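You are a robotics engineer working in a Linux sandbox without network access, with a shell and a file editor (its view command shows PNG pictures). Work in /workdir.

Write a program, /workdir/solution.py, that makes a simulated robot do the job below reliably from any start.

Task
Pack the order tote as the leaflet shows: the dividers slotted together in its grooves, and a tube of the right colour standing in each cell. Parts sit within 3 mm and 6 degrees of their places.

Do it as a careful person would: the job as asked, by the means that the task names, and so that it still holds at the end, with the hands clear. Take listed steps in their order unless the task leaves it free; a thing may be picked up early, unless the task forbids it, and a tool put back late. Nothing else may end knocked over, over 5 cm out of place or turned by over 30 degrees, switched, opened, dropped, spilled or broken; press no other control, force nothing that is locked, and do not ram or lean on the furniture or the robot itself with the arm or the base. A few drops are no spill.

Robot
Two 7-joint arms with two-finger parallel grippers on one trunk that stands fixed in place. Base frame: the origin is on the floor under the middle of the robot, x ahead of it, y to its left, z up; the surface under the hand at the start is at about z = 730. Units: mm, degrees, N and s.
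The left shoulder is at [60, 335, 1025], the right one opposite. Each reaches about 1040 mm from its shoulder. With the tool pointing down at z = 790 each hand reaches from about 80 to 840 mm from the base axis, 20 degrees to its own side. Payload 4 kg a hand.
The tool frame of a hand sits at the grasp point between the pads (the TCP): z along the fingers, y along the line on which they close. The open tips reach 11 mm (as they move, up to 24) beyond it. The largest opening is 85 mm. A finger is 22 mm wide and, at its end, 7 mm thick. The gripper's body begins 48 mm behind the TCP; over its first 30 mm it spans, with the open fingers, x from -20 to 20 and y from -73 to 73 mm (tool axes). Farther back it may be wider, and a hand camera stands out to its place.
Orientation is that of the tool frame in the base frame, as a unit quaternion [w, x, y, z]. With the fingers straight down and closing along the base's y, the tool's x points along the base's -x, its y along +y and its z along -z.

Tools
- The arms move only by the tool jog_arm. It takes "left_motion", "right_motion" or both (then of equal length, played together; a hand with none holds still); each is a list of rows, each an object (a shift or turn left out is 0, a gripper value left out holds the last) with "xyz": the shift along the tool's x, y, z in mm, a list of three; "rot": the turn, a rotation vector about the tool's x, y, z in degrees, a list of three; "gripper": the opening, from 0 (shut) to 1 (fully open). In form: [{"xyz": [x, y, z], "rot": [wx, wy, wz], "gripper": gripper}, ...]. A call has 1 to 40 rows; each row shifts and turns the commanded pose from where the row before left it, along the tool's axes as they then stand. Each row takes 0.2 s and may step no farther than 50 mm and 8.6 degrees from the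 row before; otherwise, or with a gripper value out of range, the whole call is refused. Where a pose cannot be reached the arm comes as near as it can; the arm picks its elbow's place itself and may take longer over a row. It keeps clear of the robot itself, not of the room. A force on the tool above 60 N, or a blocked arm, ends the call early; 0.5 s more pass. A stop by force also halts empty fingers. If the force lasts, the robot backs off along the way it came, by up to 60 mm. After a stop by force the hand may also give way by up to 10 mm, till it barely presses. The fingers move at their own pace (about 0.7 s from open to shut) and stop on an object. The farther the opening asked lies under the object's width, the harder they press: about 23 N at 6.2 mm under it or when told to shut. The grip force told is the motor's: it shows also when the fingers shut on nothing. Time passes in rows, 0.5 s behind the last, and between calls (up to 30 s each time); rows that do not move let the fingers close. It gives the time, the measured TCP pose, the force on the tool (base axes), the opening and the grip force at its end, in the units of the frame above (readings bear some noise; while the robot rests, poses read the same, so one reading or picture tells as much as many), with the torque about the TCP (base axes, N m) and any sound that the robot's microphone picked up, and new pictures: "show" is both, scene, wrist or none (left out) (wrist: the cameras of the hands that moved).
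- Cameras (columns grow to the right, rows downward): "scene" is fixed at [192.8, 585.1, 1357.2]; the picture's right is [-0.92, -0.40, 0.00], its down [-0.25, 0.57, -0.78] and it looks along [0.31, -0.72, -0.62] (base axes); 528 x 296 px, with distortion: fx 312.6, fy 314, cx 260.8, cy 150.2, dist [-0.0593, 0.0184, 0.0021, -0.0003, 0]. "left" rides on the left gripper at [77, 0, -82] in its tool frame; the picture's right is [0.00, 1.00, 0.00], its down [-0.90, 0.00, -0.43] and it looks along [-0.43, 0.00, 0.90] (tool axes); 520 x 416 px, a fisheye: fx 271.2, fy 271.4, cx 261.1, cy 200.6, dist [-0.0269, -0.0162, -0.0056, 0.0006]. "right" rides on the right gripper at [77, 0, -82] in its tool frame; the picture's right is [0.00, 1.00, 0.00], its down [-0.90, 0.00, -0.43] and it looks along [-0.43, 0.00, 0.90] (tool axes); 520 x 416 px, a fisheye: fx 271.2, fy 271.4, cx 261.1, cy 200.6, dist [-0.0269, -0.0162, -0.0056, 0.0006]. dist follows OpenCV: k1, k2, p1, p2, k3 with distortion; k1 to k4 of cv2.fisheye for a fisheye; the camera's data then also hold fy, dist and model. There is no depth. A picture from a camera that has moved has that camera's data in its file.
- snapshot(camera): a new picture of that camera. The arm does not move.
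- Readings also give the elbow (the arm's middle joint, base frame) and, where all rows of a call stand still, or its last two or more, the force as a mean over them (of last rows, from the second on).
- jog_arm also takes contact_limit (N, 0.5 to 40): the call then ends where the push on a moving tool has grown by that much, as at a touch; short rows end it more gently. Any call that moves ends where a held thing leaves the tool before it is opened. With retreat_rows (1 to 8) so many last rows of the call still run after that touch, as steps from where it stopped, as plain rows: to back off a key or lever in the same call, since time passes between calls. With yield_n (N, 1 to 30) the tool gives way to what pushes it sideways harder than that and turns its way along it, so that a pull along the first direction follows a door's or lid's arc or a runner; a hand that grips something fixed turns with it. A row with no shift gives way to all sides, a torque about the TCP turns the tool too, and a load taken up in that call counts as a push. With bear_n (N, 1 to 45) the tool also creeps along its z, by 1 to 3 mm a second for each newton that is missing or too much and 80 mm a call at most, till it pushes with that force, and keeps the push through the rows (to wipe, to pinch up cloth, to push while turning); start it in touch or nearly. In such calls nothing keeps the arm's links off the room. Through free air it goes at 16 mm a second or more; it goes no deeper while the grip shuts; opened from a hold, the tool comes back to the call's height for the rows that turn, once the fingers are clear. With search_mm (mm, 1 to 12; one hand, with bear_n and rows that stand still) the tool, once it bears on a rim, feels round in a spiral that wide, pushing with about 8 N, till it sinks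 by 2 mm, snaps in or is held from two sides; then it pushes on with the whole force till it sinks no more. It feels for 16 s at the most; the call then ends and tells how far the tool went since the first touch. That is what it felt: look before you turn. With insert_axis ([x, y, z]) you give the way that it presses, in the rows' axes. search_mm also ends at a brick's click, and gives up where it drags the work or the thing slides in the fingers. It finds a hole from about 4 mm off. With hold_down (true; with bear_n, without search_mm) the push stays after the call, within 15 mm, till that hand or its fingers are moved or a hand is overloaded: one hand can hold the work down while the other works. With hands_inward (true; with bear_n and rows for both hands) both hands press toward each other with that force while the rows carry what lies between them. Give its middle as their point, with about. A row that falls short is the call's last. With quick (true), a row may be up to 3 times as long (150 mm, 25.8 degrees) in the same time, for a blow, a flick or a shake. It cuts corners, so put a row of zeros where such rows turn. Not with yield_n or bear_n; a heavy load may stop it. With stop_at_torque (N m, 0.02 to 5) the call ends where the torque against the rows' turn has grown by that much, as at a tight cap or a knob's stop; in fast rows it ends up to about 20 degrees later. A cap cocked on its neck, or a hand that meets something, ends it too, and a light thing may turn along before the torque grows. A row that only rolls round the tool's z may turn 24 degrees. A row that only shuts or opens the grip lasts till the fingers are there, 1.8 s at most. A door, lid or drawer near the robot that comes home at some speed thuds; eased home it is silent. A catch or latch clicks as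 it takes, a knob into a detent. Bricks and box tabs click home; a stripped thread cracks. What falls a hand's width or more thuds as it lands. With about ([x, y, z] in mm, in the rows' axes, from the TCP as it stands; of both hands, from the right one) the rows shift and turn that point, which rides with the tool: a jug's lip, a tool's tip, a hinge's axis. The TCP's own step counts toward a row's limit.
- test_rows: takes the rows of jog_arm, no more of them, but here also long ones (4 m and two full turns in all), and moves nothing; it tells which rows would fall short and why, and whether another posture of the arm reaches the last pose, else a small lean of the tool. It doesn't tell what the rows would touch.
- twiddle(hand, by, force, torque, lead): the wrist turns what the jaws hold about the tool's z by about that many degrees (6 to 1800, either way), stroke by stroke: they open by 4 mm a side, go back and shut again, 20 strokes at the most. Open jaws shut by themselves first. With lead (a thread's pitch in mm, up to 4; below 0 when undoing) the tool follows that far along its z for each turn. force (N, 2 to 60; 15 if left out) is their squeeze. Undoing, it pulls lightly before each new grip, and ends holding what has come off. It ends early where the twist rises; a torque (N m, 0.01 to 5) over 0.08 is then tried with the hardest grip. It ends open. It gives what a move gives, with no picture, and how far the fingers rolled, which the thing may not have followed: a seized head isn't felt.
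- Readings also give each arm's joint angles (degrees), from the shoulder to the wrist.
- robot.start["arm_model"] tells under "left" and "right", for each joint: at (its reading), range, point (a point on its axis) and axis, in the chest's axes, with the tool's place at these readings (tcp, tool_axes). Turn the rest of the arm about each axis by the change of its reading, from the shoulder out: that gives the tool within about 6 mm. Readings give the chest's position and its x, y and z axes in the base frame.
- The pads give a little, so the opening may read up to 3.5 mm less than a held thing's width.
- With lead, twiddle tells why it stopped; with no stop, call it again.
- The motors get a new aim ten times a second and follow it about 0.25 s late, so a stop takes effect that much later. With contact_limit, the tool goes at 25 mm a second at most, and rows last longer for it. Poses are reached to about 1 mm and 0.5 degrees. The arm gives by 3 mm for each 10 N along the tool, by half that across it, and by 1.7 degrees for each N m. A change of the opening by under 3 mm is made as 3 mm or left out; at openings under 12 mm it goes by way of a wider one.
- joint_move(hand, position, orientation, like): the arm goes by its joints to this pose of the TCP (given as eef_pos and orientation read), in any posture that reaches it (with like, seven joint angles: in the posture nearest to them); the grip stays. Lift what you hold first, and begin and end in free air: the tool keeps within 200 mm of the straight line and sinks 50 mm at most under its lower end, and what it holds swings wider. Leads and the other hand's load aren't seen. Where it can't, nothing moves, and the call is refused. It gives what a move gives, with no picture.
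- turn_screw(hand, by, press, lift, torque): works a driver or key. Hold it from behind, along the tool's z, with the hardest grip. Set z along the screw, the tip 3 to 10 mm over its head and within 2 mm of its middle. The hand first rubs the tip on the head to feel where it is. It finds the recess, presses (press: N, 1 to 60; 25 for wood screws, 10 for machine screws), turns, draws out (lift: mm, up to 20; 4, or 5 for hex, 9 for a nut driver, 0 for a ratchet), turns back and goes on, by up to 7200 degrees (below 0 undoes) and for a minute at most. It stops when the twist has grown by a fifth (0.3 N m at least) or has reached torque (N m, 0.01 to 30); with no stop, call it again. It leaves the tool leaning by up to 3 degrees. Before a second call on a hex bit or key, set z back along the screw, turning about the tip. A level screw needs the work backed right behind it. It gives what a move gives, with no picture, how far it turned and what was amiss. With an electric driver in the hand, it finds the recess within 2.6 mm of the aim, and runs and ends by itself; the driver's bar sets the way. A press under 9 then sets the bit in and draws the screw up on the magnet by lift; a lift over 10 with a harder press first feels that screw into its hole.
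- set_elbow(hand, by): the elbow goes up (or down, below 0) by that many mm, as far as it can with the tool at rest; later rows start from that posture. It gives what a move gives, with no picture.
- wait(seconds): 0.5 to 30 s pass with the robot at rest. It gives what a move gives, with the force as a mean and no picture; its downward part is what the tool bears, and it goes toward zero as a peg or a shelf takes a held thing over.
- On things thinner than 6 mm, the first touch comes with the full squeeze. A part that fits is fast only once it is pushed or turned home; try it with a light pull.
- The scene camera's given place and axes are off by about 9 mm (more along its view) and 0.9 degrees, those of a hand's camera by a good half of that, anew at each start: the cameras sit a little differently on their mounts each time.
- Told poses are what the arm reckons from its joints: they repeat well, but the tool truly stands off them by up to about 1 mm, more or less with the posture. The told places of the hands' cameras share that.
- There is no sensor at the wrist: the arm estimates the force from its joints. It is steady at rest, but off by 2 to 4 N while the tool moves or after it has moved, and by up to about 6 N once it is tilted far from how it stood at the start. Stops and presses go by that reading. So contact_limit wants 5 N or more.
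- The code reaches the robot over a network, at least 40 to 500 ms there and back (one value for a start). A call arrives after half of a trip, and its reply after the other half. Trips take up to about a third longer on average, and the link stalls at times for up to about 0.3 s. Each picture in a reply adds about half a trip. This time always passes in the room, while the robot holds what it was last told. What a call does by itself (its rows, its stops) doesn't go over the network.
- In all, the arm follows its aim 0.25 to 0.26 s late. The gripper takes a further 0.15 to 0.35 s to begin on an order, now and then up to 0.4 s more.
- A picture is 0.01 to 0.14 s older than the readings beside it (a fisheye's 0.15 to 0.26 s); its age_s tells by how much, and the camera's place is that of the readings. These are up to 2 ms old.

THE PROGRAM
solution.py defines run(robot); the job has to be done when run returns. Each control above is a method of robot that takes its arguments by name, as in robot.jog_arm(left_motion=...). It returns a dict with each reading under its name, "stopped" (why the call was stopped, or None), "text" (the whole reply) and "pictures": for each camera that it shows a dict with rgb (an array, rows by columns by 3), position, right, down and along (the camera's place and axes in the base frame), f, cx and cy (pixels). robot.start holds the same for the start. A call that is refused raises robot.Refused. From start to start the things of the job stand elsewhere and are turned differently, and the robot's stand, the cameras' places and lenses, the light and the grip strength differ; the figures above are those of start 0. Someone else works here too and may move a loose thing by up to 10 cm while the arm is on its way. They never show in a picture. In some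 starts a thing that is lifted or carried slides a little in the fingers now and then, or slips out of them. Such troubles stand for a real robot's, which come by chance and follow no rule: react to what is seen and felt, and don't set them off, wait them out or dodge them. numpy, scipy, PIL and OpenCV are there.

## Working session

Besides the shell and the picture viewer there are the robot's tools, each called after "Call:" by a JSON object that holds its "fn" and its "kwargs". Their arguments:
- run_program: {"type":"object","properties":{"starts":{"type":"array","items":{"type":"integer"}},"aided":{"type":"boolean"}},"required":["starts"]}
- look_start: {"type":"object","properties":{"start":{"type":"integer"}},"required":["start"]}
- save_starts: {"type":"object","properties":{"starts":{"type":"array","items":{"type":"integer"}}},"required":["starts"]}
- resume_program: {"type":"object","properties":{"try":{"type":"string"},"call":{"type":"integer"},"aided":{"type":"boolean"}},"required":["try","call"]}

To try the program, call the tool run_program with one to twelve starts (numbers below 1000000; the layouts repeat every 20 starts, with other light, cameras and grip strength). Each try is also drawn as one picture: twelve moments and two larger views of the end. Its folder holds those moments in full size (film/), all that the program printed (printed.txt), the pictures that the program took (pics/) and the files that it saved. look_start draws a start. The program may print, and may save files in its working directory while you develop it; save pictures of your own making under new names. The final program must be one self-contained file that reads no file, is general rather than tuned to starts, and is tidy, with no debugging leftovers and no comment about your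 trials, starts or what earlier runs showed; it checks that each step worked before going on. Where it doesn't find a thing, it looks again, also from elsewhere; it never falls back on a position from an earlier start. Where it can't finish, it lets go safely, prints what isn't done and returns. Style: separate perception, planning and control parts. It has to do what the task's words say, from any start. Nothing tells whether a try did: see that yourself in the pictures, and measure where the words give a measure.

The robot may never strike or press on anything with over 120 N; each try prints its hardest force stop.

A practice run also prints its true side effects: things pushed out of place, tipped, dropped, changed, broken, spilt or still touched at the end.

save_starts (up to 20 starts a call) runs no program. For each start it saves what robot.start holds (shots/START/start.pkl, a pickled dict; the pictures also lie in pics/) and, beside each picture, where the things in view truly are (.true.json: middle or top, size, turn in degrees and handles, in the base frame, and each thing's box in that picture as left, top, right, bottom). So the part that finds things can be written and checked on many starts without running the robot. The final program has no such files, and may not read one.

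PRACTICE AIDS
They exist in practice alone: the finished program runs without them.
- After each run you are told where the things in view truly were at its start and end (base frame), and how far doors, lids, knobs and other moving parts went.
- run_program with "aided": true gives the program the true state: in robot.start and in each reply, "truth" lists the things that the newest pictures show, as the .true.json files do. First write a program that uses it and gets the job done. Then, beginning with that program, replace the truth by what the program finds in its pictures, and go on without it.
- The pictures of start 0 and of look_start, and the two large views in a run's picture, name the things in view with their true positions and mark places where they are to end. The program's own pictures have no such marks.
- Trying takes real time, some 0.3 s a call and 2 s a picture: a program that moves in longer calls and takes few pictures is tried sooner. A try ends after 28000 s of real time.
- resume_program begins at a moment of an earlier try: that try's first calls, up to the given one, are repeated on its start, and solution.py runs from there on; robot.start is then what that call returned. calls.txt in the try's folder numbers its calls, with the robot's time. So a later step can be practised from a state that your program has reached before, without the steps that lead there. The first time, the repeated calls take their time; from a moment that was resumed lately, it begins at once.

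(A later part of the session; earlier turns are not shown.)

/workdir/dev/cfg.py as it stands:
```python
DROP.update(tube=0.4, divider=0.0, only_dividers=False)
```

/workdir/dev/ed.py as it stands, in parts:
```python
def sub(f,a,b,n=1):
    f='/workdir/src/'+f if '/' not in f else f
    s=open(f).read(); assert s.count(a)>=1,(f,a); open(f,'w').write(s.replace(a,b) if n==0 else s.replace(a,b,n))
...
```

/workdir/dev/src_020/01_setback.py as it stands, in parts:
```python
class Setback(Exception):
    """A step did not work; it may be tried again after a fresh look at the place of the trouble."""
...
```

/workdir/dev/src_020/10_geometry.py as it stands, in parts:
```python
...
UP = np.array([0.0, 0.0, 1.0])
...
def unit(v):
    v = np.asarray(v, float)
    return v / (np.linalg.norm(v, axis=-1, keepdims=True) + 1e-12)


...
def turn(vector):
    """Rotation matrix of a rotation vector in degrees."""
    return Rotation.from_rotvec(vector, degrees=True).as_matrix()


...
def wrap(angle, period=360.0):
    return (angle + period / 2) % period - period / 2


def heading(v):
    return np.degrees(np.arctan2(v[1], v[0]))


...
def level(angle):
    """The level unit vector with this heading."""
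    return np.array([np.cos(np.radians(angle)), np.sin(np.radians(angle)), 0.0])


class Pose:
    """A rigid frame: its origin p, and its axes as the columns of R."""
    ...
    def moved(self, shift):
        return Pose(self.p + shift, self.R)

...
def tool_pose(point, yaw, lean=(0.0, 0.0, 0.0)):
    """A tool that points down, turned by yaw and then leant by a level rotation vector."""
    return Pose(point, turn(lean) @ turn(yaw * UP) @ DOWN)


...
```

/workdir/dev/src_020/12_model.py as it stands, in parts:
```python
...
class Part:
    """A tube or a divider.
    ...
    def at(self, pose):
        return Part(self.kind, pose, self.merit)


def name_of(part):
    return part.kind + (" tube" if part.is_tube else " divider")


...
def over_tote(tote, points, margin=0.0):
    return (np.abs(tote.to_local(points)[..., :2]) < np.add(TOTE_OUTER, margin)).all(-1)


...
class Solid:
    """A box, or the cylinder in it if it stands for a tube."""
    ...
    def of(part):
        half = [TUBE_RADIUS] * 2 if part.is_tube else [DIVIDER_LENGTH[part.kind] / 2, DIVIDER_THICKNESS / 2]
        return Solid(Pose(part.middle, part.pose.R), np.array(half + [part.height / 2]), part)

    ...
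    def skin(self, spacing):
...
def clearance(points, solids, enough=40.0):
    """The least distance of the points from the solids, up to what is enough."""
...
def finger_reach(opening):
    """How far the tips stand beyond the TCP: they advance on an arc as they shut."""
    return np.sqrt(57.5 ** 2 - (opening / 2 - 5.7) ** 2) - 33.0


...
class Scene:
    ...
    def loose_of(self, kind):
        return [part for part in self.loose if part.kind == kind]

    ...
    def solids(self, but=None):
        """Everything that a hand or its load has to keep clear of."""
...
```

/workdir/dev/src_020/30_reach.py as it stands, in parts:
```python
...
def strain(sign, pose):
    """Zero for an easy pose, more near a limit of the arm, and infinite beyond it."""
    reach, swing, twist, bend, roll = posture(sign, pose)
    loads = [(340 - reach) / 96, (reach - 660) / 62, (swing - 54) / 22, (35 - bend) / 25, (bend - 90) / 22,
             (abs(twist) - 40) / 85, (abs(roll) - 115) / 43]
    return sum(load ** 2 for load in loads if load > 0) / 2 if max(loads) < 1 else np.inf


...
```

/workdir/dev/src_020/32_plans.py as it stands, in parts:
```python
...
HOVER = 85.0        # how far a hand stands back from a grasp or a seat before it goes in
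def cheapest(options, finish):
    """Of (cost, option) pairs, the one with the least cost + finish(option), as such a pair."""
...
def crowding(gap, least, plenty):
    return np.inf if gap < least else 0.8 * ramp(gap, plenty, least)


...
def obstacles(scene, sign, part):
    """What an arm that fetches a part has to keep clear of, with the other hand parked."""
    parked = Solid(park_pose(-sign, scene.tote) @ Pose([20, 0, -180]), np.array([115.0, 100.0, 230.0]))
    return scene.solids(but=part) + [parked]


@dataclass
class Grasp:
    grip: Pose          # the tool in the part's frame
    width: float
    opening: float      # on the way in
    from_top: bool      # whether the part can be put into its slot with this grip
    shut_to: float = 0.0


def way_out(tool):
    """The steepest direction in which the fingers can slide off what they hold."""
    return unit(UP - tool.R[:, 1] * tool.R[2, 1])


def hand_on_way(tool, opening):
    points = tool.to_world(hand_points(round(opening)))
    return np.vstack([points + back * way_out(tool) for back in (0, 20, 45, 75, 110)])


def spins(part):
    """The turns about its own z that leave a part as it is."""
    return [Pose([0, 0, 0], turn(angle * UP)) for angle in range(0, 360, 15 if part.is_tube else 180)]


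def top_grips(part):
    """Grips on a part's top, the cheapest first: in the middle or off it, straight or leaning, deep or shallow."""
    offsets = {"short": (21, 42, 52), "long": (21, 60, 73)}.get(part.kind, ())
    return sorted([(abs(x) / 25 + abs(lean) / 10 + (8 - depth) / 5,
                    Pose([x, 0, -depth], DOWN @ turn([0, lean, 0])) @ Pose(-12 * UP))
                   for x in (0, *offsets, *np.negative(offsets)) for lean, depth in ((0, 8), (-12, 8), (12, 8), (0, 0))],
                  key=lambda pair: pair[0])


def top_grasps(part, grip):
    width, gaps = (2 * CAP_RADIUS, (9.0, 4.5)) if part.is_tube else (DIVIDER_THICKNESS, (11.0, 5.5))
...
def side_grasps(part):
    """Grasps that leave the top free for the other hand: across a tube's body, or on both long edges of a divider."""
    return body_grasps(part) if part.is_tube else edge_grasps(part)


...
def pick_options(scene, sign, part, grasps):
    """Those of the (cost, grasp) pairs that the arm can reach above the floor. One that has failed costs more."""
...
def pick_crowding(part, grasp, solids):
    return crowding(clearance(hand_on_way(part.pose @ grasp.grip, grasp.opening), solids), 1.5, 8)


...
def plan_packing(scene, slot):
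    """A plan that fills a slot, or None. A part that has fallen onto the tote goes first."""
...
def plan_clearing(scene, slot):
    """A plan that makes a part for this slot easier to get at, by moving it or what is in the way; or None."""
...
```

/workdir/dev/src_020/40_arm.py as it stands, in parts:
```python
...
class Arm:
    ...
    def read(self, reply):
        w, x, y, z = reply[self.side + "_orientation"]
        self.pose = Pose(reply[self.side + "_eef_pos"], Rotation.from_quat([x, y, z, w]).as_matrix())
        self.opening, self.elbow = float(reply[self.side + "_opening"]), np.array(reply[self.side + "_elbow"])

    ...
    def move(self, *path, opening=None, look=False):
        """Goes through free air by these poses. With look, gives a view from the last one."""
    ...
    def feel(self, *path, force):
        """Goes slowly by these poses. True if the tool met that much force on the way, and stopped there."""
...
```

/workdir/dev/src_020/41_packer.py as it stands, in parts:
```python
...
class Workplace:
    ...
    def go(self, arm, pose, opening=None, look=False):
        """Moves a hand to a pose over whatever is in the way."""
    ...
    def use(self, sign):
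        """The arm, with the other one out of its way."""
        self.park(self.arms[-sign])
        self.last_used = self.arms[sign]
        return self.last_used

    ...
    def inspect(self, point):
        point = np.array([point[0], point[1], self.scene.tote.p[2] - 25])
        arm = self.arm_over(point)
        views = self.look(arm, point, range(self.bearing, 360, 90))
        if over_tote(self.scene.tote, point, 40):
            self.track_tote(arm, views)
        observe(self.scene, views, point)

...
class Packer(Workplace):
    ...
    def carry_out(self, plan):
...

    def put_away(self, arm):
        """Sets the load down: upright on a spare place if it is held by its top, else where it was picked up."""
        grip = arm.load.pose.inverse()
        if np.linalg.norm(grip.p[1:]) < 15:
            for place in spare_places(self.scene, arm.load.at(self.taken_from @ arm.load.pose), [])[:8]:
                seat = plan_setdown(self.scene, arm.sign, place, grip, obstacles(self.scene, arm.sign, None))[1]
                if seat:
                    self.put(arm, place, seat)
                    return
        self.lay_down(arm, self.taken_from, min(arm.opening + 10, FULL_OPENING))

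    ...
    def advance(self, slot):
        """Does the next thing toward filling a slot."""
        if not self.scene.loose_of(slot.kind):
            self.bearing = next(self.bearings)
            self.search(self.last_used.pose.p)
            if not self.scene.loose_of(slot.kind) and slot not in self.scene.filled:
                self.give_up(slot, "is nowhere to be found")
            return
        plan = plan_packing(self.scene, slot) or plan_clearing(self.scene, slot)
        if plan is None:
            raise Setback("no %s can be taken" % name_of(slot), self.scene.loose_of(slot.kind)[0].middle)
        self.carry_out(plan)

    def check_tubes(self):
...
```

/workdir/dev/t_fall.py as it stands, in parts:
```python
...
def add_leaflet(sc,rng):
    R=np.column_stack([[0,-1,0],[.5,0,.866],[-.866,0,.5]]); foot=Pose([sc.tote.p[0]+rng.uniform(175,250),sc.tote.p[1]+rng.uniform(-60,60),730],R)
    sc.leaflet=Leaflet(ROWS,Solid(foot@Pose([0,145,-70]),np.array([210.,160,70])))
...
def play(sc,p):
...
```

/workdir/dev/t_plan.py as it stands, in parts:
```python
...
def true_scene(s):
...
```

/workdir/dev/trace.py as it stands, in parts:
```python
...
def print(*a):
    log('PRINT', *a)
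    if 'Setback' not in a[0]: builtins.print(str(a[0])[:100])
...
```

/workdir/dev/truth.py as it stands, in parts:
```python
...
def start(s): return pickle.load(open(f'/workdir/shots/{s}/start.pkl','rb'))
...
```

```bash
cd /workdir && cat dev/t_plan.py | head -40; cat dev/t_fall.py; cat dev/t9.py; cat dev/ed.py; cat dev/trace.py | head -60
```

```text
exec(open('/workdir/dev/lab.py').read())
from truth import truth
ROWS=[['red','red','blue','green'],['yellow','red','blue','blue'],['yellow','yellow','red','green']]
def true_scene(s):
    tr=truth(s); sc=Scene(); dv=[t for t in tr if 'div' in t['name']]; K=np.mean([t['centre'] for t in dv],0)
    sc.tote=Pose([K[0]+35,K[1]+250,793]); sc.slots=packing_list(ROWS)
    for t in tr:
        c=np.array(t['centre'],float)
        if 'div' in t['name']: sc.loose.append(Part('long' if max(t['size'])>150 else 'short',Pose(c+24*UP,turn(90*UP))))
        elif c[2]>760: sc.loose.append(Part(t['name'].split()[0],Pose(c+38*UP)))
        else: sc.loose.append(Part(t['name'].split()[0],Pose(c+[38,0,0],frame_along(level(0)))))
    sc.homes=[sc.in_tote(p) for p in sc.loose if p.upright and abs(p.pose.p[2]-p.height-739)<2]
    if s==9:
        d='009_start9'; sc.leaflet=read_leaflet(views(d,'r_leaf',cams(d)['r']),730)
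    return sc
if __name__=='__main__':
  for s in map(int,sys.argv[1:]):
    sc=true_scene(s); out=[]; t0=time.time()
    for slot in sc.slots:
        p=plan_packing(sc,slot)
        if p is None: out.append(slot.kind[0]+':NONE'); sc.filled.append(slot); continue
        y,l=yaw_and_lean((p.part.pose@p.grasp.grip).R); y2,l2=yaw_and_lean((sc.tote@p.seat).R)
        out.append('%s:%s%d>%d%s%s'%(slot.kind[0],'L' if p.sign>0 else 'R',round(y),round(y2),'/%d'%np.linalg.norm(l) if np.linalg.norm(l)>1 else '',' HO%s'%p.handover.place.p if p.handover else ''))
        sc.loose.remove(p.part); sc.filled.append(slot)
    print(s,'%.0fs'%(time.time()-t0),*out)
# random fallen parts through planner and routes (no simulator)
__name__='x'
exec(open('/workdir/dev/t_plan.py').read())
def add_leaflet(sc,rng):
    R=np.column_stack([[0,-1,0],[.5,0,.866],[-.866,0,.5]]); foot=Pose([sc.tote.p[0]+rng.uniform(175,250),sc.tote.p[1]+rng.uniform(-60,60),730],R)
    sc.leaflet=Leaflet(ROWS,Solid(foot@Pose([0,145,-70]),np.array([210.,160,70])))
def lying(sc,kind,xy,yaw):
    on=abs(xy[1]-sc.tote.p[1])<345 and -190<xy[0]-sc.tote.p[0]<110
    return Part(kind,Pose([*xy,(739 if on else 730)+17],frame_along(level(yaw)))@Pose(38*UP))
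def free(sc,p,m=-0.5): return clearance(Solid.of(p).skin(6.),sc.solids())>m and not over_tote(sc.tote,p.middle)
def fall_tube(sc,rng,near,kind):
    for _ in range(999):
        p=lying(sc,kind,near[:2]+rng.normal(size=2)*rng.choice([30,60,120]),rng.uniform(0,360))
        if free(sc,p) and p.middle[0]>sc.tote.p[0]-190:
            if rng.random()<.5:   # rolls till it meets something
                d=np.cross(UP,p.pose.R[:,2])*rng.choice([-1,1])
                for k in range(75):
                    q=lying(sc,kind,(p.middle+2*d)[:2],heading(p.pose.R[:,2]))
                    if not free(sc,q) or q.middle[0]<sc.tote.p[0]-190: break
                    p=q
            return p
def fall_div(sc,rng,old):
    lean=rng.random()<.6 and len([q for q in sc.loose if not q.is_tube])>0
    for _ in range(9999):
        yaw=90+rng.normal()*rng.choice([1,5,20]); s=rng.choice([-1,1]); t=rng.uniform(25,75) if lean else 90
        R=turn(yaw*UP)@turn([s*t,0,0]); mid=old.middle+[rng.normal()*30,rng.normal()*10,0]
        p=Part(old.kind,Pose(mid,R)@Pose(24*UP)); low=Solid.of(p).skin(6.)[:,2].min(); p=p.at(p.pose.moved((751-low)*UP))
        g=clearance(Solid.of(p).skin(4.),[x for x in sc.solids() if x.part])
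        if g>0 and (t==90 or clearance(p.pose.to_world([[0,0,0],[30,0,0],[-30,0,0]]),[x for x in sc.solids() if x.part])<3.5): return p
def route(sc,sign,a,b,other,load=None,op=60):
    pts=hand_points(op); lowest=848
    if load is not None: pts=np.vstack([pts,Solid.of(load).skin(8.)]); lowest-=18 if load.is_tube else 44
    way=plan_route(sign,a,b,pts,sc.solids()+hand_solids(other,85),lowest); ps=[q for leg in zip([a]+way,way) for q in glide(sign,*leg,25.)]
    P=np.array([posture(sign,q) for q in ps]); return max(strain(sign,q) for q in ps),P[:,3].min(),max(q.p[2] for q in ps)
def play(sc,p):
    s=p.sign; tool=p.part.pose@p.grasp.grip; hv=tool.moved(HOVER*way_out(tool)); pk=lambda s:park_pose(s,sc.tote); out=[route(sc,s,pk(s),hv,pk(-s))]
    sc.loose.remove(p.part); load=p.part.at(p.grasp.grip.inverse()); at=tool.moved(0 if p.part.upright else 55*UP)
    if p.handover:
        m=p.handover.place@p.grasp.grip; out.append(route(sc,s,at,m,pk(-s),load)); at=p.handover.place@p.handover.grasp.grip
        out.append(route(sc,-s,pk(-s),at.moved(HOVER*way_out(at)),m)); out.append(route(sc,s,m@Pose(-HOVER*UP),pk(s),at)); s=-s; load=p.part.at(p.handover.grasp.grip.inverse())
    out.append(route(sc,s,at,(sc.tote@p.seat).moved((p.part.height+14 if p.place.upright else 55)*UP),pk(-s),load))
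    if p.place in sc.slots: sc.filled.append(p.place)
    else: sc.loose.append(sc.in_base(p.place))
    o=np.array(out); return o[:,0].max(),o[:,1].min(),o[:,2].max()
def trial(seed,what):
    rng=np.random.default_rng(seed); sc=true_scene(int(rng.choice([0,1,2,3,5,8,11,13,16,17,18,19]))); add_leaflet(sc,rng)
    sc.loose=[p for p in sc.loose if sc.leaflet.stand.gaps(p.pose.p)>60]
    if len(sc.loose_of('green'))<2: sc.loose.append(Part('green',Pose(sc.tote.p+[-141,231,22]))); sc.homes.append(sc.in_tote(sc.loose[-1]))
    k=rng.integers(0,5) if what=='div' else rng.integers(5,16)
    for slot in sc.slots[:k]:
        c=sc.loose_of(slot.kind)
        if c: sc.loose.remove(min(c,key=lambda p:np.linalg.norm(p.middle-sc.tote.p)+rng.uniform(0,60)))
        sc.filled.append(slot)
    slot=sc.slots[k]; c=sc.loose_of(slot.kind)
    if not c: return None
    old=c[rng.integers(len(c))]
    for p in c:
        if what!='div' or p is old: sc.loose.remove(p)
    if what=='div':
        for p in c:
            if p is not old and slot.kind=='long': sc.loose.remove(p)
        p=fall_div(sc,rng,old)
        if p is None: return None
        sc.loose.append(p)
        if p.tilt>89: sc.loose=[q for q in sc.loose if q.kind!=slot.kind]+[p]
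    else:
        p=fall_tube(sc,rng,old.middle,slot.kind); sc.loose.append(p)
        if rng.random()<.3:
            nb=min((q for q in sc.loose if q.is_tube and q.upright),key=lambda q:np.linalg.norm(q.middle-p.middle),default=None)
            if nb: sc.loose.remove(nb); sc.loose.append(fall_tube(sc,rng,nb.middle,nb.kind))
    return sc,slot,p
if sys.argv[1] in('div','tube'):
  ok=n=0
  for seed in range(int(sys.argv[2]),int(sys.argv[3])):
    r=trial(seed,sys.argv[1])
    if r is None: continue
    sc,slot,p0=r; out=[]; t0=time.time(); n+=1; W=[]
    for step in range(7):
        p=plan_packing(sc,slot) or plan_clearing(sc,slot)
        if p is None: out.append('NONE'); break
        out.append('LR'[p.sign<0]+('H' if p.handover else 'D' if p.place is slot else ('aside' if p.place.upright else 'shift')+('*' if p.part.kind==slot.kind else '')))
        try: W.append(play(sc,p))
        except Setback as e: out.append('ROUTE'); break
        if slot in sc.filled: ok+=1; break
    W=np.array(W+[(0,99,0)]); bad=slot not in sc.filled or W[:,0].max()>0.6 or W[:,1].min()<20 or time.time()-t0>25
    if bad or len(sys.argv)>4: print(seed,slot.kind,(p0.middle-sc.tote.p).round(),'tilt %.0f'%p0.tilt,*out,'strain %.1f bend %.0f z %.0f'%(W[:,0].max(),W[:,1].min(),W[:,2].max()),'%.0fs'%(time.time()-t0),flush=True)
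  print('ok',ok,'of',n)
__name__='x'
exec(open('/workdir/dev/t_plan.py').read())
sc=true_scene(13); R=np.column_stack([[0,-1,0],[.5,0,.866],[-.866,0,.5]]); sc.leaflet=Leaflet(ROWS,Solid(Pose([sc.tote.p[0]+float(sys.argv[1]),sc.tote.p[1],730],R)@Pose([0,145,-70]),np.array([210.,160,70])))
sc.loose=[p for p in sc.loose if p.kind!='long']; sc.filled=[sc.slots[0]]
z=unit([.92,0,-.39]); x=np.array([0,1.,0]); P=Part('long',Pose([525,-225,749.5],np.column_stack([x,np.cross(z,x),z]))@Pose(24*UP)); sc.loose.append(P)
print(sc.tote.p,Solid.of(P).skin(20.)[:,2].min())
for sign in (1,-1):
    G=side_grasps(P); o=pick_options(sc,sign,P,G); sol=obstacles(sc,sign,P)
    print(sign,len(G),len(o),sum(pick_crowding(P,g,sol)<9 for c,g in o))
    for c,g in G:
        t=P.pose@g.grip
        if abs(g.grip.p[0]-65)<.1 and g.opening-g.width>10 and sign<0: print(round(c,2),t.R[:,2],t.R[:,0].round(1),'strain %.1f'%strain(sign,t),'low %.1f'%t.to_world(hand_points(round(g.width)))[:,2].min(),'clear %.1f'%clearance(hand_on_way(t,g.opening),sol))
p=plan_packing(sc,sc.slots[1]); print(p and (p.sign,p.grasp.grip.p,p.grasp.shut_to,p.handover.place.p,p.handover.place.R[:,2],(p.handover.place@p.grasp.grip).R[:,2]))
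def sub(f,a,b,n=1):
    f='/workdir/src/'+f if '/' not in f else f
    s=open(f).read(); assert s.count(a)>=1,(f,a); open(f,'w').write(s.replace(a,b) if n==0 else s.replace(a,b,n))
def between(f,a,b,new):
    f='/workdir/src/'+f if '/' not in f else f
    s=open(f).read(); i=s.index(a); j=s.index(b,i) if b else len(s); open(f,'w').write(s[:i]+new+s[j:])
# tags pictures, logs plans and scene updates, compares with truth when aided
def brief(p): return 'None' if p is None else '%s%s%s m%.2f' % (p.kind, p.middle.round(1), '' if p.upright else ' z%s x%s' % (p.pose.R[:, 2].round(2).tolist(), p.pose.R[:, 0].round(2).tolist()), p.merit)
SPY = []
def _tagged(cls, name):
    f = getattr(cls, name)
    def g(self, *a, **k):
        old = SPY[0].tag; SPY[0].tag = name if name != 'look' else old
        if name in ('inspect',): log('INSPECT', np.round(a[0]))
        if name == 'carry_out': log('PLAN', a[0].sign, brief(a[0].part), '->', a[0].place.kind, a[0].place.pose.p.round(), 'open %.0f' % a[0].grasp.opening, 'grip', a[0].grasp.grip.p.round(), 'HO %s' % a[0].handover.place.p if a[0].handover else '')
        try: return f(self, *a, **k)
        finally:
            SPY[0].tag = old
            if name == 'calibrate':
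                c = self.arms[a[0]].camera; log('CAL', a[0], c.mount.p, c.gain.round(2), self.scene.tote.p, heading(self.scene.tote.R[:, 0]).round(2))
                CAL['lr'[a[0] < 0]] = (c.mount.p, c.mount.R, c.gain, self.scene.tote.p, self.scene.tote.R); pickle.dump(CAL, open('cal.pk', 'wb'))
            if name == 'read_the_leaflet' and self.scene.leaflet: log('LEAF', ' '.join(''.join(k[0] for k in r) for r in self.scene.leaflet.rows), self.scene.leaflet.stand.frame.p.round(), self.scene.leaflet.stand.half_size)
            if name == 'inspect': log('SCENE filled', len(self.scene.filled), 'missing', self.scene.unaccounted(), 'loose', len(self.scene.loose))
    setattr(cls, name, g)
CAL = {}
for _n in ('find_the_tote', 'calibrate', 'read_the_leaflet', 'inspect'): _tagged(Workplace, _n)
for _n in ('carry_out', 'pick', 'hand_over', 'seat', 'put', 'put_away'): _tagged(Packer, _n)
_refit_part, _fit_pose, _refit_tube, _refit_divider = refit_part, fit_pose, refit_tube, refit_divider
def refit_part(views, part, tote, *a, **k):
    r = _refit_part(views, part, tote, *a, **k); log('REFIT', SPY[0].tag, brief(part), '=>', 'None' if r is None else '%s m%.2f' % ((r.middle - part.middle).round(1), r.merit)); return r
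_refit_tote = refit_tote
def refit_tote(*a):
    r = _refit_tote(*a)
    if r is None or r.gap_to(a[1])[0] > 2.5: log('TOTE', SPY[0].tag, r and r.p.round(1))
    return r
def print(*a):
    log('PRINT', *a)
    if 'Setback' not in a[0]: builtins.print(str(a[0])[:100])
_run = run
def run(robot):
    SPY.append(Spy(robot)); t0 = time.process_time()
    try: _run(SPY[0])
    except Exception: log(traceback.format_exc()); builtins.print(traceback.format_exc()[-600:])
    log('END t', SPY[0].last['t'], 'cpu %.0f' % (time.process_time() - t0))
def truth_line():
    out = []
    for t in SPY[0].truth:
        c = t.get('centre'); tube = 'tube' in t['name']
        if c is not None and (t.get('tilt', 0) > 3 or min(abs(c[2] - z) for z in ((777, 768, 781) if tube else (763, 767))) > 1.5): out.append('%s%s t%.0f y%.0f' % (t['name'].split()[0], np.round(c, 1), t.get('tilt', 0), t.get('yaw', 0)))
    return '; '.join(out)
_observe = observe
def observe(scene, views, point):
    _observe(scene, views, point)
    log('ODD', '; '.join(brief(p) for p in scene.loose if not p.upright or p.merit < 0.6), '|| TRUE', truth_line())
```

```bash
cd /workdir && cat > dev/t_flat.py <<'EOF'
# flat dividers on the board round the tote: is there a plan?
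import sys; ARG=sys.argv[1:]; sys.argv=['x','none']
exec(open('/workdir/dev/t_fall.py').read())
def flat_trial(seed):
    rng=np.random.default_rng(seed); sc=true_scene(int(rng.choice([0,1,2,3,5,8,11,13,16,17,18,19]))); add_leaflet(sc,rng)
    k=rng.integers(0,5)
    for slot in sc.slots[:k+1]:
        c=sc.loose_of(slot.kind); sc.loose.remove(min(c,key=lambda p:np.linalg.norm(p.middle-sc.tote.p)+rng.uniform(0,60)))
    sc.filled=sc.slots[:k]; slot=sc.slots[k]; sc.loose=[q for q in sc.loose if q.kind!=slot.kind]
    for _ in range(9999):
        mid=sc.tote.p+[rng.uniform(-130,80),rng.uniform(-190,-60),-52.5]
        p=Part(slot.kind,Pose(mid,turn(rng.uniform(0,360)*UP)@turn([rng.choice([-90,90]),0,0]))@Pose(24*UP))
        if clearance(Solid.of(p).skin(4.),sc.solids())>0.3 and not over_tote(sc.tote,mid): sc.loose.append(p); return sc,slot,p
if ARG:
  ok=n=0
  for seed in range(int(ARG[0]),int(ARG[1])):
    sc,slot,p0=flat_trial(seed); out=[]; t0=time.time(); n+=1
    for step in range(5):
        p=plan_packing(sc,slot) or plan_clearing(sc,slot)
        if p is None and 'plan_push' in globals():
            q=plan_push(sc,slot.kind)
            if q: out.append('push'+str((q.end.p-q.start.p).round())); sc.loose.remove(q.part); sc.loose.append(q.part.at(q.part.pose.moved(q.end.p-q.start.p))); continue
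        if p is None: out.append('NONE'); break
        out.append('LR'[p.sign<0]+('H' if p.handover else 'aside'))
        try: play(sc,p)
        except Setback as e: out.append('ROUTE'); break
        if slot in sc.filled: ok+=1; break
    print(seed,slot.kind,(p0.middle-sc.tote.p).round()[:2],'yaw %.0f'%wrap(heading(p0.pose.R[:,0]),180),*out,'%.0fs'%(time.time()-t0),flush=True)
  print('ok',ok,'of',n)
EOF
cat dev/lab.py | head -20; timeout 550 python3 dev/t_flat.py 0 30
```

```text
import glob,pickle,sys,time,os,re
sys.path.insert(0,"/workdir/dev")
exec(''.join(open(f).read() for f in sorted(glob.glob('/workdir/src/*.py'))))
np.set_printoptions(suppress=True,precision=2,linewidth=200)
S9=[1,2,3,5,8,9,11,13,16,17,18,19]
def load(f): return pickle.load(open(f,'rb'))
def mkview(f,cam):
    p=load(f); v=View(p,p['tcp'],p['open'],cam,getattr(cam,'tote',None)); v.name=os.path.basename(f)[:-4]; v.truth=p.get('truth'); return v
def views(d,pat,cam): return [mkview(f,cam) for f in sorted(glob.glob(f'/workdir/runs/{d}/v*_{pat}.pkl'))]
def canvas(v,sc=2,g=1.2): return cv2.resize(np.clip(v.rgb[:,:,::-1]*g,0,255).astype(np.uint8),None,fx=sc,fy=sc,interpolation=cv2.INTER_CUBIC)
def dots(im,uv,c,sc=2,r=1):
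    for u in np.reshape(uv,(-1,2)): cv2.circle(im,tuple((np.clip((u+.5)*sc-.5,-9999,9999)*16).round().astype(int).tolist()),r*16,c,-1,cv2.LINE_AA,4)
def sheet(ims,cols,out='/workdir/viz/a.png'):
    ims=list(ims)
    while len(ims)%cols: ims.append(np.zeros_like(ims[0]))
    cv2.imwrite(out,np.vstack([np.hstack(ims[r:r+cols]) for r in range(0,len(ims),cols)]))
def cams(d,redo=False):
    f=f'/workdir/runs/{d}/cal.pk'
    if redo or not os.path.exists(f):
        out={}; T=None
0 short [ -67. -135.] yaw 10 RH 2s
1 short [  36. -151.] yaw -17 RH 2s
2 long [   5. -137.] yaw 6 NONE 1s
3 long [-106. -139.] yaw 6 RH 3s
4 short [-102. -125.] yaw -2 LH 2s
5 short [-117. -118.] yaw -82 LH 1s
6 short [ -35. -120.] yaw -11 NONE 1s
7 short [-111. -120.] yaw 3 RH 3s
8 long [-110. -142.] yaw -14 RH 2s
9 short [  31. -123.] yaw 5 NONE 1s
10 short [ -91. -126.] yaw -53 RH 3s
11 long [   1. -142.] yaw 4 NONE 1s
12 long [ -76. -136.] yaw -17 RH 3s
13 short [-113. -133.] yaw -66 RH 3s
14 short [ -67. -130.] yaw -39 RH 3s
15 short [  35. -143.] yaw 32 RH 2s
16 short [  71. -151.] yaw 22 RH 2s
17 short [-112.  -60.] yaw -60 RH 2s
18 long [-103. -109.] yaw -77 RH 2s
19 short [  44. -125.] yaw 20 NONE 1s
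20 long [-129. -147.] yaw 32 RH 2s
21 short [  70. -146.] yaw -21 RH 3s
22 long [-124.  -67.] yaw 77 RH 4s
23 short [-127.  -82.] yaw -89 RH 3s
24 long [-119.  -97.] yaw 84 RH 3s
25 long [-124. -108.] yaw -86 RH 2s
26 short [ -93. -124.] yaw -57 RH 2s
27 short [-127. -133.] yaw -54 RH 3s
28 short [ -30. -152.] yaw -11 RH 4s
29 long [  47. -135.] yaw 10 RH 2s
ok 25 of 30
```

```bash
cd /workdir && python3 - <<'EOF'
exec(open('dev/ed.py').read())
s=open('src/32_plans.py').read().rstrip('\n')+'''


@dataclass
class Push:
    """How the shut fingers of one hand slide a part over the floor."""

    sign: int
    part: Part
    start: Pose
    shift: np.ndarray


def plan_push(scene, slot):
    """A push that brings a flat divider out of a place too narrow for the hand to grip it; or None."""
    flat = [part for part in scene.loose_of(slot.kind) if not part.is_tube and abs(part.pose.R[2, 1]) > 0.999]
    options = []
    for part, sign, distance, angle in itertools.product(flat, (1, -1), (40, 60, 80), range(0, 360, 90)):
        way, solids = level(heading(part.pose.R[:, 0]) + angle), obstacles(scene, sign, part)
        pushed = part.at(part.pose.moved(distance * way))
        if clearance(np.vstack([Solid.of(pushed).skin(8.0) - back * way for back in (0, distance / 2)]), solids) < 0:
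            continue
        picking = cheapest(pick_options(scene, sign, pushed, side_grasps(pushed)),
                           lambda grasp: pick_crowding(pushed, grasp, solids))[0]
        behind = ((Solid.of(part).skin(20.0) - part.middle) @ way).min() - 12
        tcp = part.middle + behind * way + finger_reach(0) * UP
        for start in (tool_pose(tcp, heading(way) + turned) for turned in (-90, 90)):
            swept = np.vstack([hand_on_way(start.moved(share * distance * way), 0) for share in (0, 0.5, 1)])
            cost = picking + strain(sign, start) + crowding(clearance(swept, solids), 2, 8) + distance / 100
            options.append((cost, Push(sign, part, start, (distance + 5) * way)))
    return cheapest(options, lambda push: 0)[1]


'''
open('src/32_plans.py','w').write(s)
sub('41_packer.py','''    def put_away(self, arm):''','''    def slide(self, push):
        """Feels for the floor behind a part, and pushes the part along just above it."""
        arm = self.use(push.sign)
        self.go(arm, push.start.moved(HOVER * UP), opening=0)
        arm.move(push.start.moved(20 * UP))
        if arm.feel(push.start.moved(-6 * UP), force=6):
            arm.move(arm.aim.moved(UP))
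            arm.feel(arm.aim.moved(push.shift), force=7)
        arm.move(arm.aim.moved(HOVER * UP))
        self.inspect(push.part.middle + push.shift / 2)

    def put_away(self, arm):''')
sub('41_packer.py','''        if plan is None:
            raise Setback("no %s can be taken" % name_of(slot), self.scene.loose_of(slot.kind)[0].middle)
        self.carry_out(plan)
''','''        push = None if plan else plan_push(self.scene, slot)
        if plan:
            self.carry_out(plan)
        elif push:
            self.slide(push)
        else:
            raise Setback("no %s can be taken" % name_of(slot), self.scene.loose_of(slot.kind)[0].middle)
''')
sub('/workdir/dev/t_flat.py','''q=plan_push(sc,slot.kind)
            if q: out.append('push'+str((q.end.p-q.start.p).round())); sc.loose.remove(q.part); sc.loose.append(q.part.at(q.part.pose.moved(q.end.p-q.start.p))); continue''','''q=plan_push(sc,slot)
            if q: out.append('push'+str(q.shift.round())); sc.loose.remove(q.part); sc.loose.append(q.part.at(q.part.pose.moved(q.shift-5*unit(q.shift)))); continue''')
EOF
timeout 570 python3 dev/t_flat.py 0 100 | grep -E "push|NONE|ROUTE|ok"; grep -n -E "^(DROP|PRINT)" runs/020_start410/log.txt | head -12; tail -3 runs/020_start410/calls.txt | cut -c1-150
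```

```text
2 long [   5. -137.] yaw 6 push[45.  5.  0.] RH 4s
6 short [ -35. -120.] yaw -11 push[-44.   8.   0.] RH 6s
9 short [  31. -123.] yaw 5 push[45.  4.  0.] RH 5s
11 long [   1. -142.] yaw 4 push[-45.  -3.   0.] RH 5s
19 short [  44. -125.] yaw 20 push[42. 16.  0.] RH 6s
38 short [  11. -138.] yaw 9 push[64. 10.  0.] RH 5s
56 short [  33. -146.] yaw 2 push[45.  2.  0.] RH 5s
65 long [  -5. -154.] yaw 16 push[63. 17.  0.] RH 5s
72 short [  14. -131.] yaw 3 push[45.  2.  0.] RH 6s
76 short [ -32. -129.] yaw -17 push[-43.  13.   0.] RH 5s
ok 100 of 100
95:DROP long divider row 1 [ 531. -218.  863.]
96:PRINT Setback: (test) dropped a long divider.
170:DROP long divider row 8 [471. -75. 857.]
171:PRINT Setback: (test) dropped a long divider.
216:DROP short divider row 8 [492. -82. 864.]
217:PRINT Setback: (test) dropped a short divider.
258:DROP short divider row 2 [ 406. -241.  863.]
259:PRINT Setback: (test) dropped a short divider.
302:PRINT Setback: no short divider can be taken.
321:PRINT Setback: no short divider can be taken.
341:PRINT Setback: no short divider can be taken.
362:PRINT Setback: no short divider can be taken.
318 712.8 s jog_arm
319 715.3 s jog_arm
320 720.0 s jog_arm
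```

```bash
cd /workdir && python3 - <<'EOF'
exec(open('dev/ed.py').read())
sub('32_plans.py','''for back in (0, distance / 2)]), solids) < 0:''','''for back in (0, distance / 2)]), solids) < -1:''')
EOF
sed -n 290,303p runs/020_start410/log.txt | cut -c1-170; wc -l runs/020_start410/calls.txt; echo 'DROP.update(tube=0.0, divider=0.0, only_dividers=True)' > dev/cfg.py; sed -i "s/'put', 'put_away')/'put', 'put_away', 'slide')/" dev/trace.py; dev/build.sh dev/trace.py dev/drops.py dev/cfg.py
```

```text
  #210 r t440 [ 369.  -332.7  796.8] y-90 [ 8.  5. -0.] o3.2 F [-1. -1.  3.] J [ -7  30   2 126 -15  31 112] E [ 268 -360 1389]  
  #211 r t442 [ 369.7 -332.4  851.1] y-90 [ 8.  5. -0.] o2.9 F [-1. -0.  0.] J [ -6  22   3 123 -12  41 108] E [ 217 -351 1415]  
  #212 r t445 [ 444.2 -173.5  863.5] y-145 [ 3.  2. -0.] o2.9 F [-2. -1. -1.] J [ 32  28  17 108 -16  47  30] E [ 235 -230 1394]  
  #213 r t448 [491.3 -75.3 857.8] y-180  o2.9 F [-1. -2.  2.] J [ 47  38  26  92 -20  54 -13] E [ 245 -142 1353] PIC seat 
  #214 r t449 [489.8 -74.8 856.7] y180  o2.9 F [-1. -2. -0.] J [ 48  39  28  92 -21  55 -13] E [ 244 -137 1350]  
  #215 r t451 [489.3 -75.3 806.7] y180  o2.9 F [-3. -0.  1.] J [ 46  43  26  94 -24  48 -11] E [ 265 -125 1330]  
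  #216 r t453 [491.3 -75.5 795.5] y180  o2.9 F [-2.  0.  1.] J [ 46  44  25  95 -24  47 -10] E [ 271 -122 1324]  STOP  row 5 (right hand): the force on the tool changed b
  #217 r t454 [490.9 -75.4 795.4] y180  o16.8 F [-1.  0.  1.] J [ 46  44  25  95 -24  46 -10] E [ 271 -122 1324]  
  #218 r t456 [491.1 -75.2 880.7] y180  o16.8 F [-0. -0.  0.] J [ 47  37  28  90 -19  58 -14] E [ 237 -147 1360]  
  #219 r t457 [490.7 -34.9 880.2] y180  o84.8 F [-2. -0. -1.] J [ 50  39  27  85 -20  60 -19] E [ 237 -128 1349] PIC put 
  #220 r t459 [ 491.3 -114.9  881.5] y180  o84.8 F [-2.  0.  1.] J [ 45  35  29  94 -19  56 -10] E [ 237 -164 1368] PIC put 
REFIT put short[490.5 -75.3 767. ] m1.00 => [0.  0.  0.9] m1.00
PRINT Setback: no short divider can be taken.
INSPECT [491. -75. 793.]
320 runs/020_start410/calls.txt
2259 solution.py
```

Call:
{"fn": "resume_program", "kwargs": {"try": "020_start410", "call": 221, "aided": true}}

```text
start 410: the program ran to its end; ended at 1062 s after 267 calls; force stops 0; side effects: none; picture: runs/022_start410/film.png
truly, at the start (base frame, mm): long divider middle [410.0, -325.0, 763.0], turned -90.0 degrees; long divider middle [545.0, -325.0, 763.0], turned -90.0 degrees; short divider middle [365.0, -325.0, 763.0], turned -90.0 degrees; short divider middle [455.0, -325.0, 763.0], turned -90.0 degrees; short divider middle [500.0, -325.0, 763.0], turned -90.0 degrees; red capped tube middle [560.0, 225.0, 777.0], turned -42.0 degrees; red capped tube middle [420.0, 226.0, 777.0], turned -55.0 degrees; blue capped tube middle [419.0, 88.0, 777.0], turned -34.0 degrees; green capped tube middle [419.0, 156.0, 777.0], turned -77.0 degrees; yellow capped tube middle [492.0, 89.0, 777.0], turned -70.0 degrees; red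 capped tube middle [490.0, 160.0, 777.0], turned -91.0 degrees; blue capped tube middle [562.0, 90.0, 777.0], turned -108.0 degrees; blue capped tube middle [560.0, 159.0, 777.0], turned -73.0 degrees; yellow capped tube middle [350.0, 224.0, 777.0], turned -118.0 degrees; yellow capped tube middle [490.0, 224.0, 777.0], turned -69.0 degrees; red capped tube middle [349.0, 90.0, 777.0], turned -67.0 degrees
truly, at the end (base frame, mm): long divider middle [512.0, -75.0, 767.0], turned -90.0 degrees; long divider middle [470.0, -75.0, 767.0], turned -90.0 degrees; short divider middle [491.0, -75.0, 767.0], turned 180.0 degrees; short divider middle [491.0, -33.0, 767.0], turned 0.0 degrees; short divider middle [515.0, -212.0, 740.0], turned -16.0 degrees; red capped tube middle [560.0, 225.0, 777.0], turned -42.0 degrees; red capped tube middle [420.0, 226.0, 777.0], turned -55.0 degrees; blue capped tube middle [419.0, 88.0, 777.0], turned -34.0 degrees; green capped tube middle [419.0, 156.0, 777.0], turned -77.0 degrees; yellow capped tube middle [492.0, 89.0, 777.0], turned -70.0 degrees; red capped tube middle [490.0, 160.0, 777.0], turned -91.0 degrees; blue capped tube middle [562.0, 90.0, 777.0], turned -108.0 degrees; blue capped tube middle [560.0, 159.0, 777.0], turned -73.0 degrees; yellow capped tube middle [350.0, 224.0, 777.0], turned -118.0 degrees; yellow capped tube middle [490.0, 224.0, 777.0], turned -69.0 degrees; red capped tube middle [349.0, 90.0, 777.0], turned -67.0 degrees
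Stopped: a short divider could not be brought into its place.
Not finished. Still to be packed: short divider.
```

```bash
cd /workdir && L=runs/022_start410/log.txt; grep -n -E "^(PLAN|PRINT|ODD|INSPECT|SCENE)" $L | head -30 | cut -c1-220; n=$(grep -n " o0\.\| o-0\." $L | head -1 | cut -d: -f1); sed -n "$((n-2)),$((n+12))p" $L | cut -c1-170
```

```text
45:INSPECT [ 470. -315.  793.]
52:ODD short[ 496.3 -206.   750.3] z[0.18, 0.82, 0.55] x[-0.98, 0.2, 0.01] m0.80 || TRUE short[ 497. -203.  740.] t90 y-12
53:SCENE filled 0 missing ['long', 'long', 'short', 'short', 'green', 'green', 'blue', 'blue', 'blue', 'red', 'red', 'red', 'red', 'yellow', 'yellow', 'yellow'] loose 1
54:INSPECT [472. 165. 793.]
61:ODD short[ 496.3 -206.   750.3] z[0.18, 0.82, 0.55] x[-0.98, 0.2, 0.01] m0.80 || TRUE short[ 497. -203.  740.] t90 y-12
62:SCENE filled 0 missing ['long', 'long', 'short', 'short', 'red'] loose 12
63:INSPECT [602. 164. 793.]
71:ODD short[ 496.3 -206.   750.3] z[0.18, 0.82, 0.55] x[-0.98, 0.2, 0.01] m0.80 || TRUE short[ 497. -203.  740.] t90 y-12
72:SCENE filled 0 missing ['long', 'long', 'short', 'short', 'red'] loose 12
73:INSPECT [362. 165. 793.]
81:ODD short[ 496.3 -206.   750.3] z[0.18, 0.82, 0.55] x[-0.98, 0.2, 0.01] m0.80 || TRUE short[ 497. -203.  740.] t90 y-12
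82:SCENE filled 0 missing ['long', 'long', 'short', 'short'] loose 13
83:INSPECT [491. -75. 793.]
95:ODD short[ 496.3 -206.   750.3] z[0.18, 0.82, 0.55] x[-0.98, 0.2, 0.01] m0.80 || TRUE short[ 497. -203.  740.] t90 y-12
96:SCENE filled 4 missing [] loose 13
97:PRINT Setback: no short divider can be taken.
98:INSPECT [491. -75. 793.]
105:ODD short[ 496.3 -206.   750.3] z[0.18, 0.82, 0.55] x[-0.98, 0.2, 0.01] m0.80 || TRUE short[ 497. -203.  740.] t90 y-12
106:SCENE filled 4 missing [] loose 13
107:INSPECT [ 496. -206.  750.]
117:ODD short[ 496.9 -203.2  740.5] z[0.21, 0.98, 0.0] x[-0.98, 0.21, 0.0] m0.93 || TRUE short[ 497. -203.  740.] t90 y-12
118:SCENE filled 4 missing [] loose 13
125:INSPECT [ 519. -208.  740.]
132:ODD short[ 519.2 -205.1  740.5] z[0.17, 0.99, 0.0] x[-0.99, 0.17, 0.0] m0.93 || TRUE short[ 519. -205.  740.] t90 y-9
133:SCENE filled 4 missing [] loose 13
134:PLAN -1 short[ 519.2 -205.1  740.5] z[0.17, 0.99, 0.0] x[-0.99, 0.17, 0.0] m0.93 -> short [  0. -42.  -2.] open 59 grip [-54.  20. -24.] HO [420.  -74.9 960. ]
144:PRINT Setback: a short divider slipped out of the right hand.
145:INSPECT [491. -75. 793.]
152:ODD short[ 519.6 -205.7  740.5] z[0.18, 0.98, 0.0] x[0.98, -0.18, 0.0] m0.90 || TRUE short[ 519. -206.  740.] t90 y-10
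153:SCENE filled 4 missing [] loose 13
ODD short[ 496.9 -203.2  740.5] z[0.21, 0.98, 0.0] x[-0.98, 0.21, 0.0] m0.93 || TRUE short[ 497. -203.  740.] t90 y-12
SCENE filled 4 missing [] loose 13
  #87 r t675 [ 427.1 -187.4  849.8] y-102  o0.0 F [-0.  0.  1.] J [  5  29 -22 112  16  42  41] E [ 262 -317 1394]  
  #88 r t676 [ 427.1 -187.5  784.6] y-102  o0.0 F [ 0. -0.  0.] J [  9  37 -17 116  20  30  37] E [ 307 -298 1364]  
  #89 r t678 [ 427.2 -187.3  762.8] y-102  o0.0 F [-2. -0.  2.] J [ 10  39 -15 116  22  27  36] E [ 322 -289 1351]  STOP  row 7 (right hand): the force on the tool change
  #90 r t679 [ 427.  -187.3  764. ] y-102  o0.0 F [-2.  0.  0.] J [ 10  39 -15 116  22  27  36] E [ 321 -289 1352]  
  #91 r t681 [ 451.9 -193.2  764.3] y-102  o0.0 F [ 0.  0. -0.] J [  8  41 -16 112  22  30  39] E [ 331 -299 1345]  STOP  row 7 (right hand): the force on the tool change
  #92 r t682 [ 451.8 -193.2  849. ] y-102  o0.0 F [-1. -0. -0.] J [  4  31 -22 109  16  43  43] E [ 276 -323 1386]  
INSPECT [ 519. -208.  740.]
  #93 r t684 [ 548.8 -200.6  930.2] y-90 [-12.   4.   0.] o85.1 F [ 0. -0. -1.] J [  9  40 -21  75  22  78  56] E [ 325 -294 1350] PIC inspect 
  #94 r t686 [ 436.5 -255.3  920.4] y-90 [ -4. -12.   0.] o85.1 F [ 1. -1.  0.] J [ -3  15 -24 118  22  40  55] E [ 165 -341 1432] PIC inspect 
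  #95 r t688 [ 432.2 -287.9  905.1] y-128 [ 13. -10.   0.] o85.1 F [-1.  1.  1.] J [-27  17 -26 122 -11  34  63] E [ 163 -389 1428]  
  #96 r t690 [ 429.4 -307.8  895.6] y-150 [23. -9.  0.] o85.1 F [ 1. -0.  1.] J [-38  22 -26 121 -25  39  63] E [ 180 -430 1415] PIC inspect 
  #97 r t693 [ 563.1 -304.8  916.7] y-120 [ 4. 12. -0.] o85.1 F [-1. -0.  2.] J [ -9  42 -17  72   6  79  53] E [ 339 -379 1336] PIC inspect 
REFIT inspect short[ 490.6 -116.9  767. ] m1.00 => None
```

```bash
cd /workdir && L=runs/022_start410/log.txt; sed -n 134,144p $L | cut -c1-190;  grep -E "^(PLAN|PRINT)" $L | cut -c1-200 | sed -E 's/ z\[.*-> short \[[^]]*\]//' | tail -n +3 | head -24
```

```text
PLAN -1 short[ 519.2 -205.1  740.5] z[0.17, 0.99, 0.0] x[-0.99, 0.17, 0.0] m0.93 -> short [  0. -42.  -2.] open 59 grip [-54.  20. -24.] HO [420.  -74.9 960. ]
  #98 r t699 [ 569.8 -239.3  882.7] y-171 [ 1.  3. -0.] o59.2 F [-1. -2.  0.] J [ 7 39 -4 82  0 62  0] E [ 324 -304 1352]  
  #99 r t701 [ 572.2 -214.5  846.1] y170  o59.2 F [-2. -2.  2.] J [ 14  41   2  86  -2  53 -21] E [ 327 -269 1344] PIC pick 
REFIT pick short[ 519.2 -205.1  740.5] z[0.17, 0.99, 0.0] x[-0.99, 0.17, 0.0] m0.93 => [-0.6  0.   0. ] m0.94
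  #100 r t702 [ 572.  -213.3  844.9] y171  o59.2 F [ 0. -1.  1.] J [ 14  41   2  86  -2  53 -20] E [ 328 -269 1344]  
  #101 r t703 [ 572.1 -213.6  805.6] y171  o59.2 F [-1. -0. -0.] J [ 14  44   2  88  -2  48 -20] E [ 346 -265 1327]  
  #102 r t706 [ 571.8 -214.   758.1] y171  o59.2 F [-1. -0.  1.] J [ 14  49   2  90  -2  42 -20] E [ 368 -260 1302]  STOP  row 11 (right hand): the force on the tool changed by as much as wa
  #103 r t707 [ 572.1 -213.6  760.2] y171  o59.2 F [-1. -0. -0.] J [ 14  48   2  90  -2  42 -20] E [ 367 -260 1304]  
  #104 r t708 [ 572.2 -213.5  760.4] y171  o48.0 F [-1. -1.  1.] J [ 14  48   2  90  -2  42 -20] E [ 367 -260 1304]  
  #105 r t710 [ 571.8 -213.8  773.8] y171  o44.5 F [-0.  0.  0.] J [ 14  47   2  89  -2  44 -20] E [ 361 -261 1311]  STOP  row 3 (right hand): the held thing left the tool; the commanded pos
PRINT Setback: a short divider slipped out of the right hand.
PRINT Setback: a short divider slipped out of the right hand.
PLAN -1 short[ 519.3 -205.8  740.5] open 59 grip [-54.  20. -24.] HO [420.  -75.2 960. ]
PRINT Setback: a short divider slipped out of the right hand.
PLAN -1 short[ 518.7 -205.6  740.5] open 59 grip [-54.  20. -24.] HO [420.  -75.3 960. ]
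PRINT Setback: a short divider slipped out of the right hand.
PLAN -1 short[ 518.5 -206.   740.5] open 59 grip [-54.  20. -24.] HO [420.  -75.4 960. ]
PRINT Setback: a short divider slipped out of the right hand.
PLAN -1 short[ 518.  -207.5  740.5] open 59 grip [-54.  20. -24.] HO [420.  -75.4 960. ]
PRINT Setback: a short divider slipped out of the right hand.
PLAN -1 short[ 517.9 -208.6  740.5] open 59 grip [-54.  20. -24.] HO [420.  -75.2 960. ]
PRINT Setback: a short divider slipped out of the right hand.
PLAN -1 short[ 517.5 -209.3  740.5] open 59 grip [-54.  20. -24.] HO [420.  -75.3 960. ]
PRINT Setback: a short divider slipped out of the right hand.
PLAN -1 short[ 516.9 -210.9  740.5] open 59 grip [-54.  20. -24.] HO [420.  -75.3 960. ]
PRINT Setback: a short divider slipped out of the right hand.
PLAN -1 short[ 515.6 -211.6  740.5] open 59 grip [-54.  20. -24.] HO [420.  -75.3 960. ]
PRINT Setback: a short divider slipped out of the right hand.
PRINT Stopped: a short divider could not be brought into its place.
PRINT Not finished. Still to be packed: short divider.
```

```bash
cd /workdir && cat dev/x_flat.py; for d in runs/01[5-7]_* runs/020_*; do grep -n -E "^PLAN.*(long|short)\[.* (740\.5|744\.5)\]" $d/log.txt | while IFS=: read n rest; do echo "$d: $(echo $rest | sed -E 's/ z\[.*open/ open/' | cut -c1-110) => $(tail -n +$((n+1)) $d/log.txt | grep -m1 -E '^(PLAN|PRINT|END)' | cut -c1-60)"; done; done
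```

```text
# experiment: how to hold a flat divider by its edges
def experiment(self):
    sc = self.scene; arm = self.use(-1)
    plan = plan_direct(sc, [min(sc.loose_of('short'), key=lambda p: p.middle[0])], sc.slots[2]); self.pick(arm, plan)
    spot = sc.tote.to_world([-142, -135, 0]); spot[2] = 739
    T = tool_pose(spot + [0, 0, 48], -90, [0, 30, 0]); self.go(arm, T.moved(70 * UP)); arm.feel(T, force=6); arm.set_fingers(50); arm.move(T.moved(100 * UP))
    def slow(*path, step=5.0, angle=2.0):
        global ROW_ANGLE
        ROW_ANGLE = angle
        try: rows = arm._rows(path, step)
        finally: ROW_ANGLE = 8.0
        for k in range(0, len(rows), 40): arm._jog(rows[k:k + 40])
    for rise, ask, x in [(2.0, 0, 0), (2.0, 45, 0), (0.7, 0, 0), (2.0, 0, 46)] * 3:
        self.go(arm, tool_pose(spot + [0, -60, 230], -90), opening=85, look=True)
        t = min((t for t in SPY[0].truth if 'short' in t['name']), key=lambda t: t['centre'][2])
        if abs(t['centre'][2] - 740.5) > 1.2: log('LOST', t); return
        c = np.array(t['centre'], float); yaw = wrap(t['yaw'] + 90, 180) - 90
        T = tool_pose(c + x * level(yaw) + 20 * UP, yaw)
        try:
            self.go(arm, T.moved(45 * UP), opening=59); arm.move(T.moved(15 * UP)); arm.feel(T.moved(-5 * UP), force=6); z0 = arm.pose.p[2]
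            arm.move(arm.aim.moved(rise * UP)); arm.set_fingers(ask); z1, o, F = arm.pose.p[2], arm.opening, SPY[0].last['right_ft_force'][2]; G = SPY[0].last['right_gripper_force']; t0 = SPY[0].last['t']
            arm.load = Part('short', Pose([0, 0, 20])); stage = 'lift12'; arm.feel(arm.aim.moved(12 * UP), force=12)
            stage = 'home'; home = tool_pose(spot + x * level(-90) + 33 * UP, -90); slow(home)
            stage = 'lift70'; home = home.moved(60 * UP); slow(home)
            stage = 'slowtilt'; slow(home @ Pose([0, 0, 0], turn([20, 0, 0])), home @ Pose([0, 0, 0], turn([-20, 0, 0])), home)
            stage = 'fastup'; arm.move(home.moved(60 * UP), home)
            stage = 'fastside'; arm.move(home.moved([0, -80, 0]), home, home.moved([-80, 0, 0]), home)
            stage = 'fasttilt'; arm.move(home @ Pose([0, 0, 0], turn([20, 0, 0])), home @ Pose([0, 0, 0], turn([-20, 0, 0])), home)
            stage = 'held' if arm.opening > 46 else 'gone'
            load, arm.load = arm.load, None; arm.feel(home.at_height(762), force=6)
        except Setback as e: pass
        log('TRY', rise, ask, x, stage, 'z %.1f %.1f o %.1f F %.0f G %.0f' % (z0, z1, o, F, G), 'after %.0f s' % (SPY[0].last['t'] - t0), 'at', arm.pose.p.round())
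        arm.set_fingers(62); arm.move(arm.aim.moved(60 * UP))
Packer.pack = experiment
runs/017_start416: PLAN 1 short[285.7 1.6 740.5] open 59 grip [-46. 20. -24.] HO [420. -5.1 960. ] => PRINT Setback: a short divider slipped out of the left hand.
runs/017_start416: PLAN 1 short[352.7 -14.6 740.5] open 59 grip [-46. -20. -24.] HO [420. -4.6 960. ] => PRINT The tote is packed.
```

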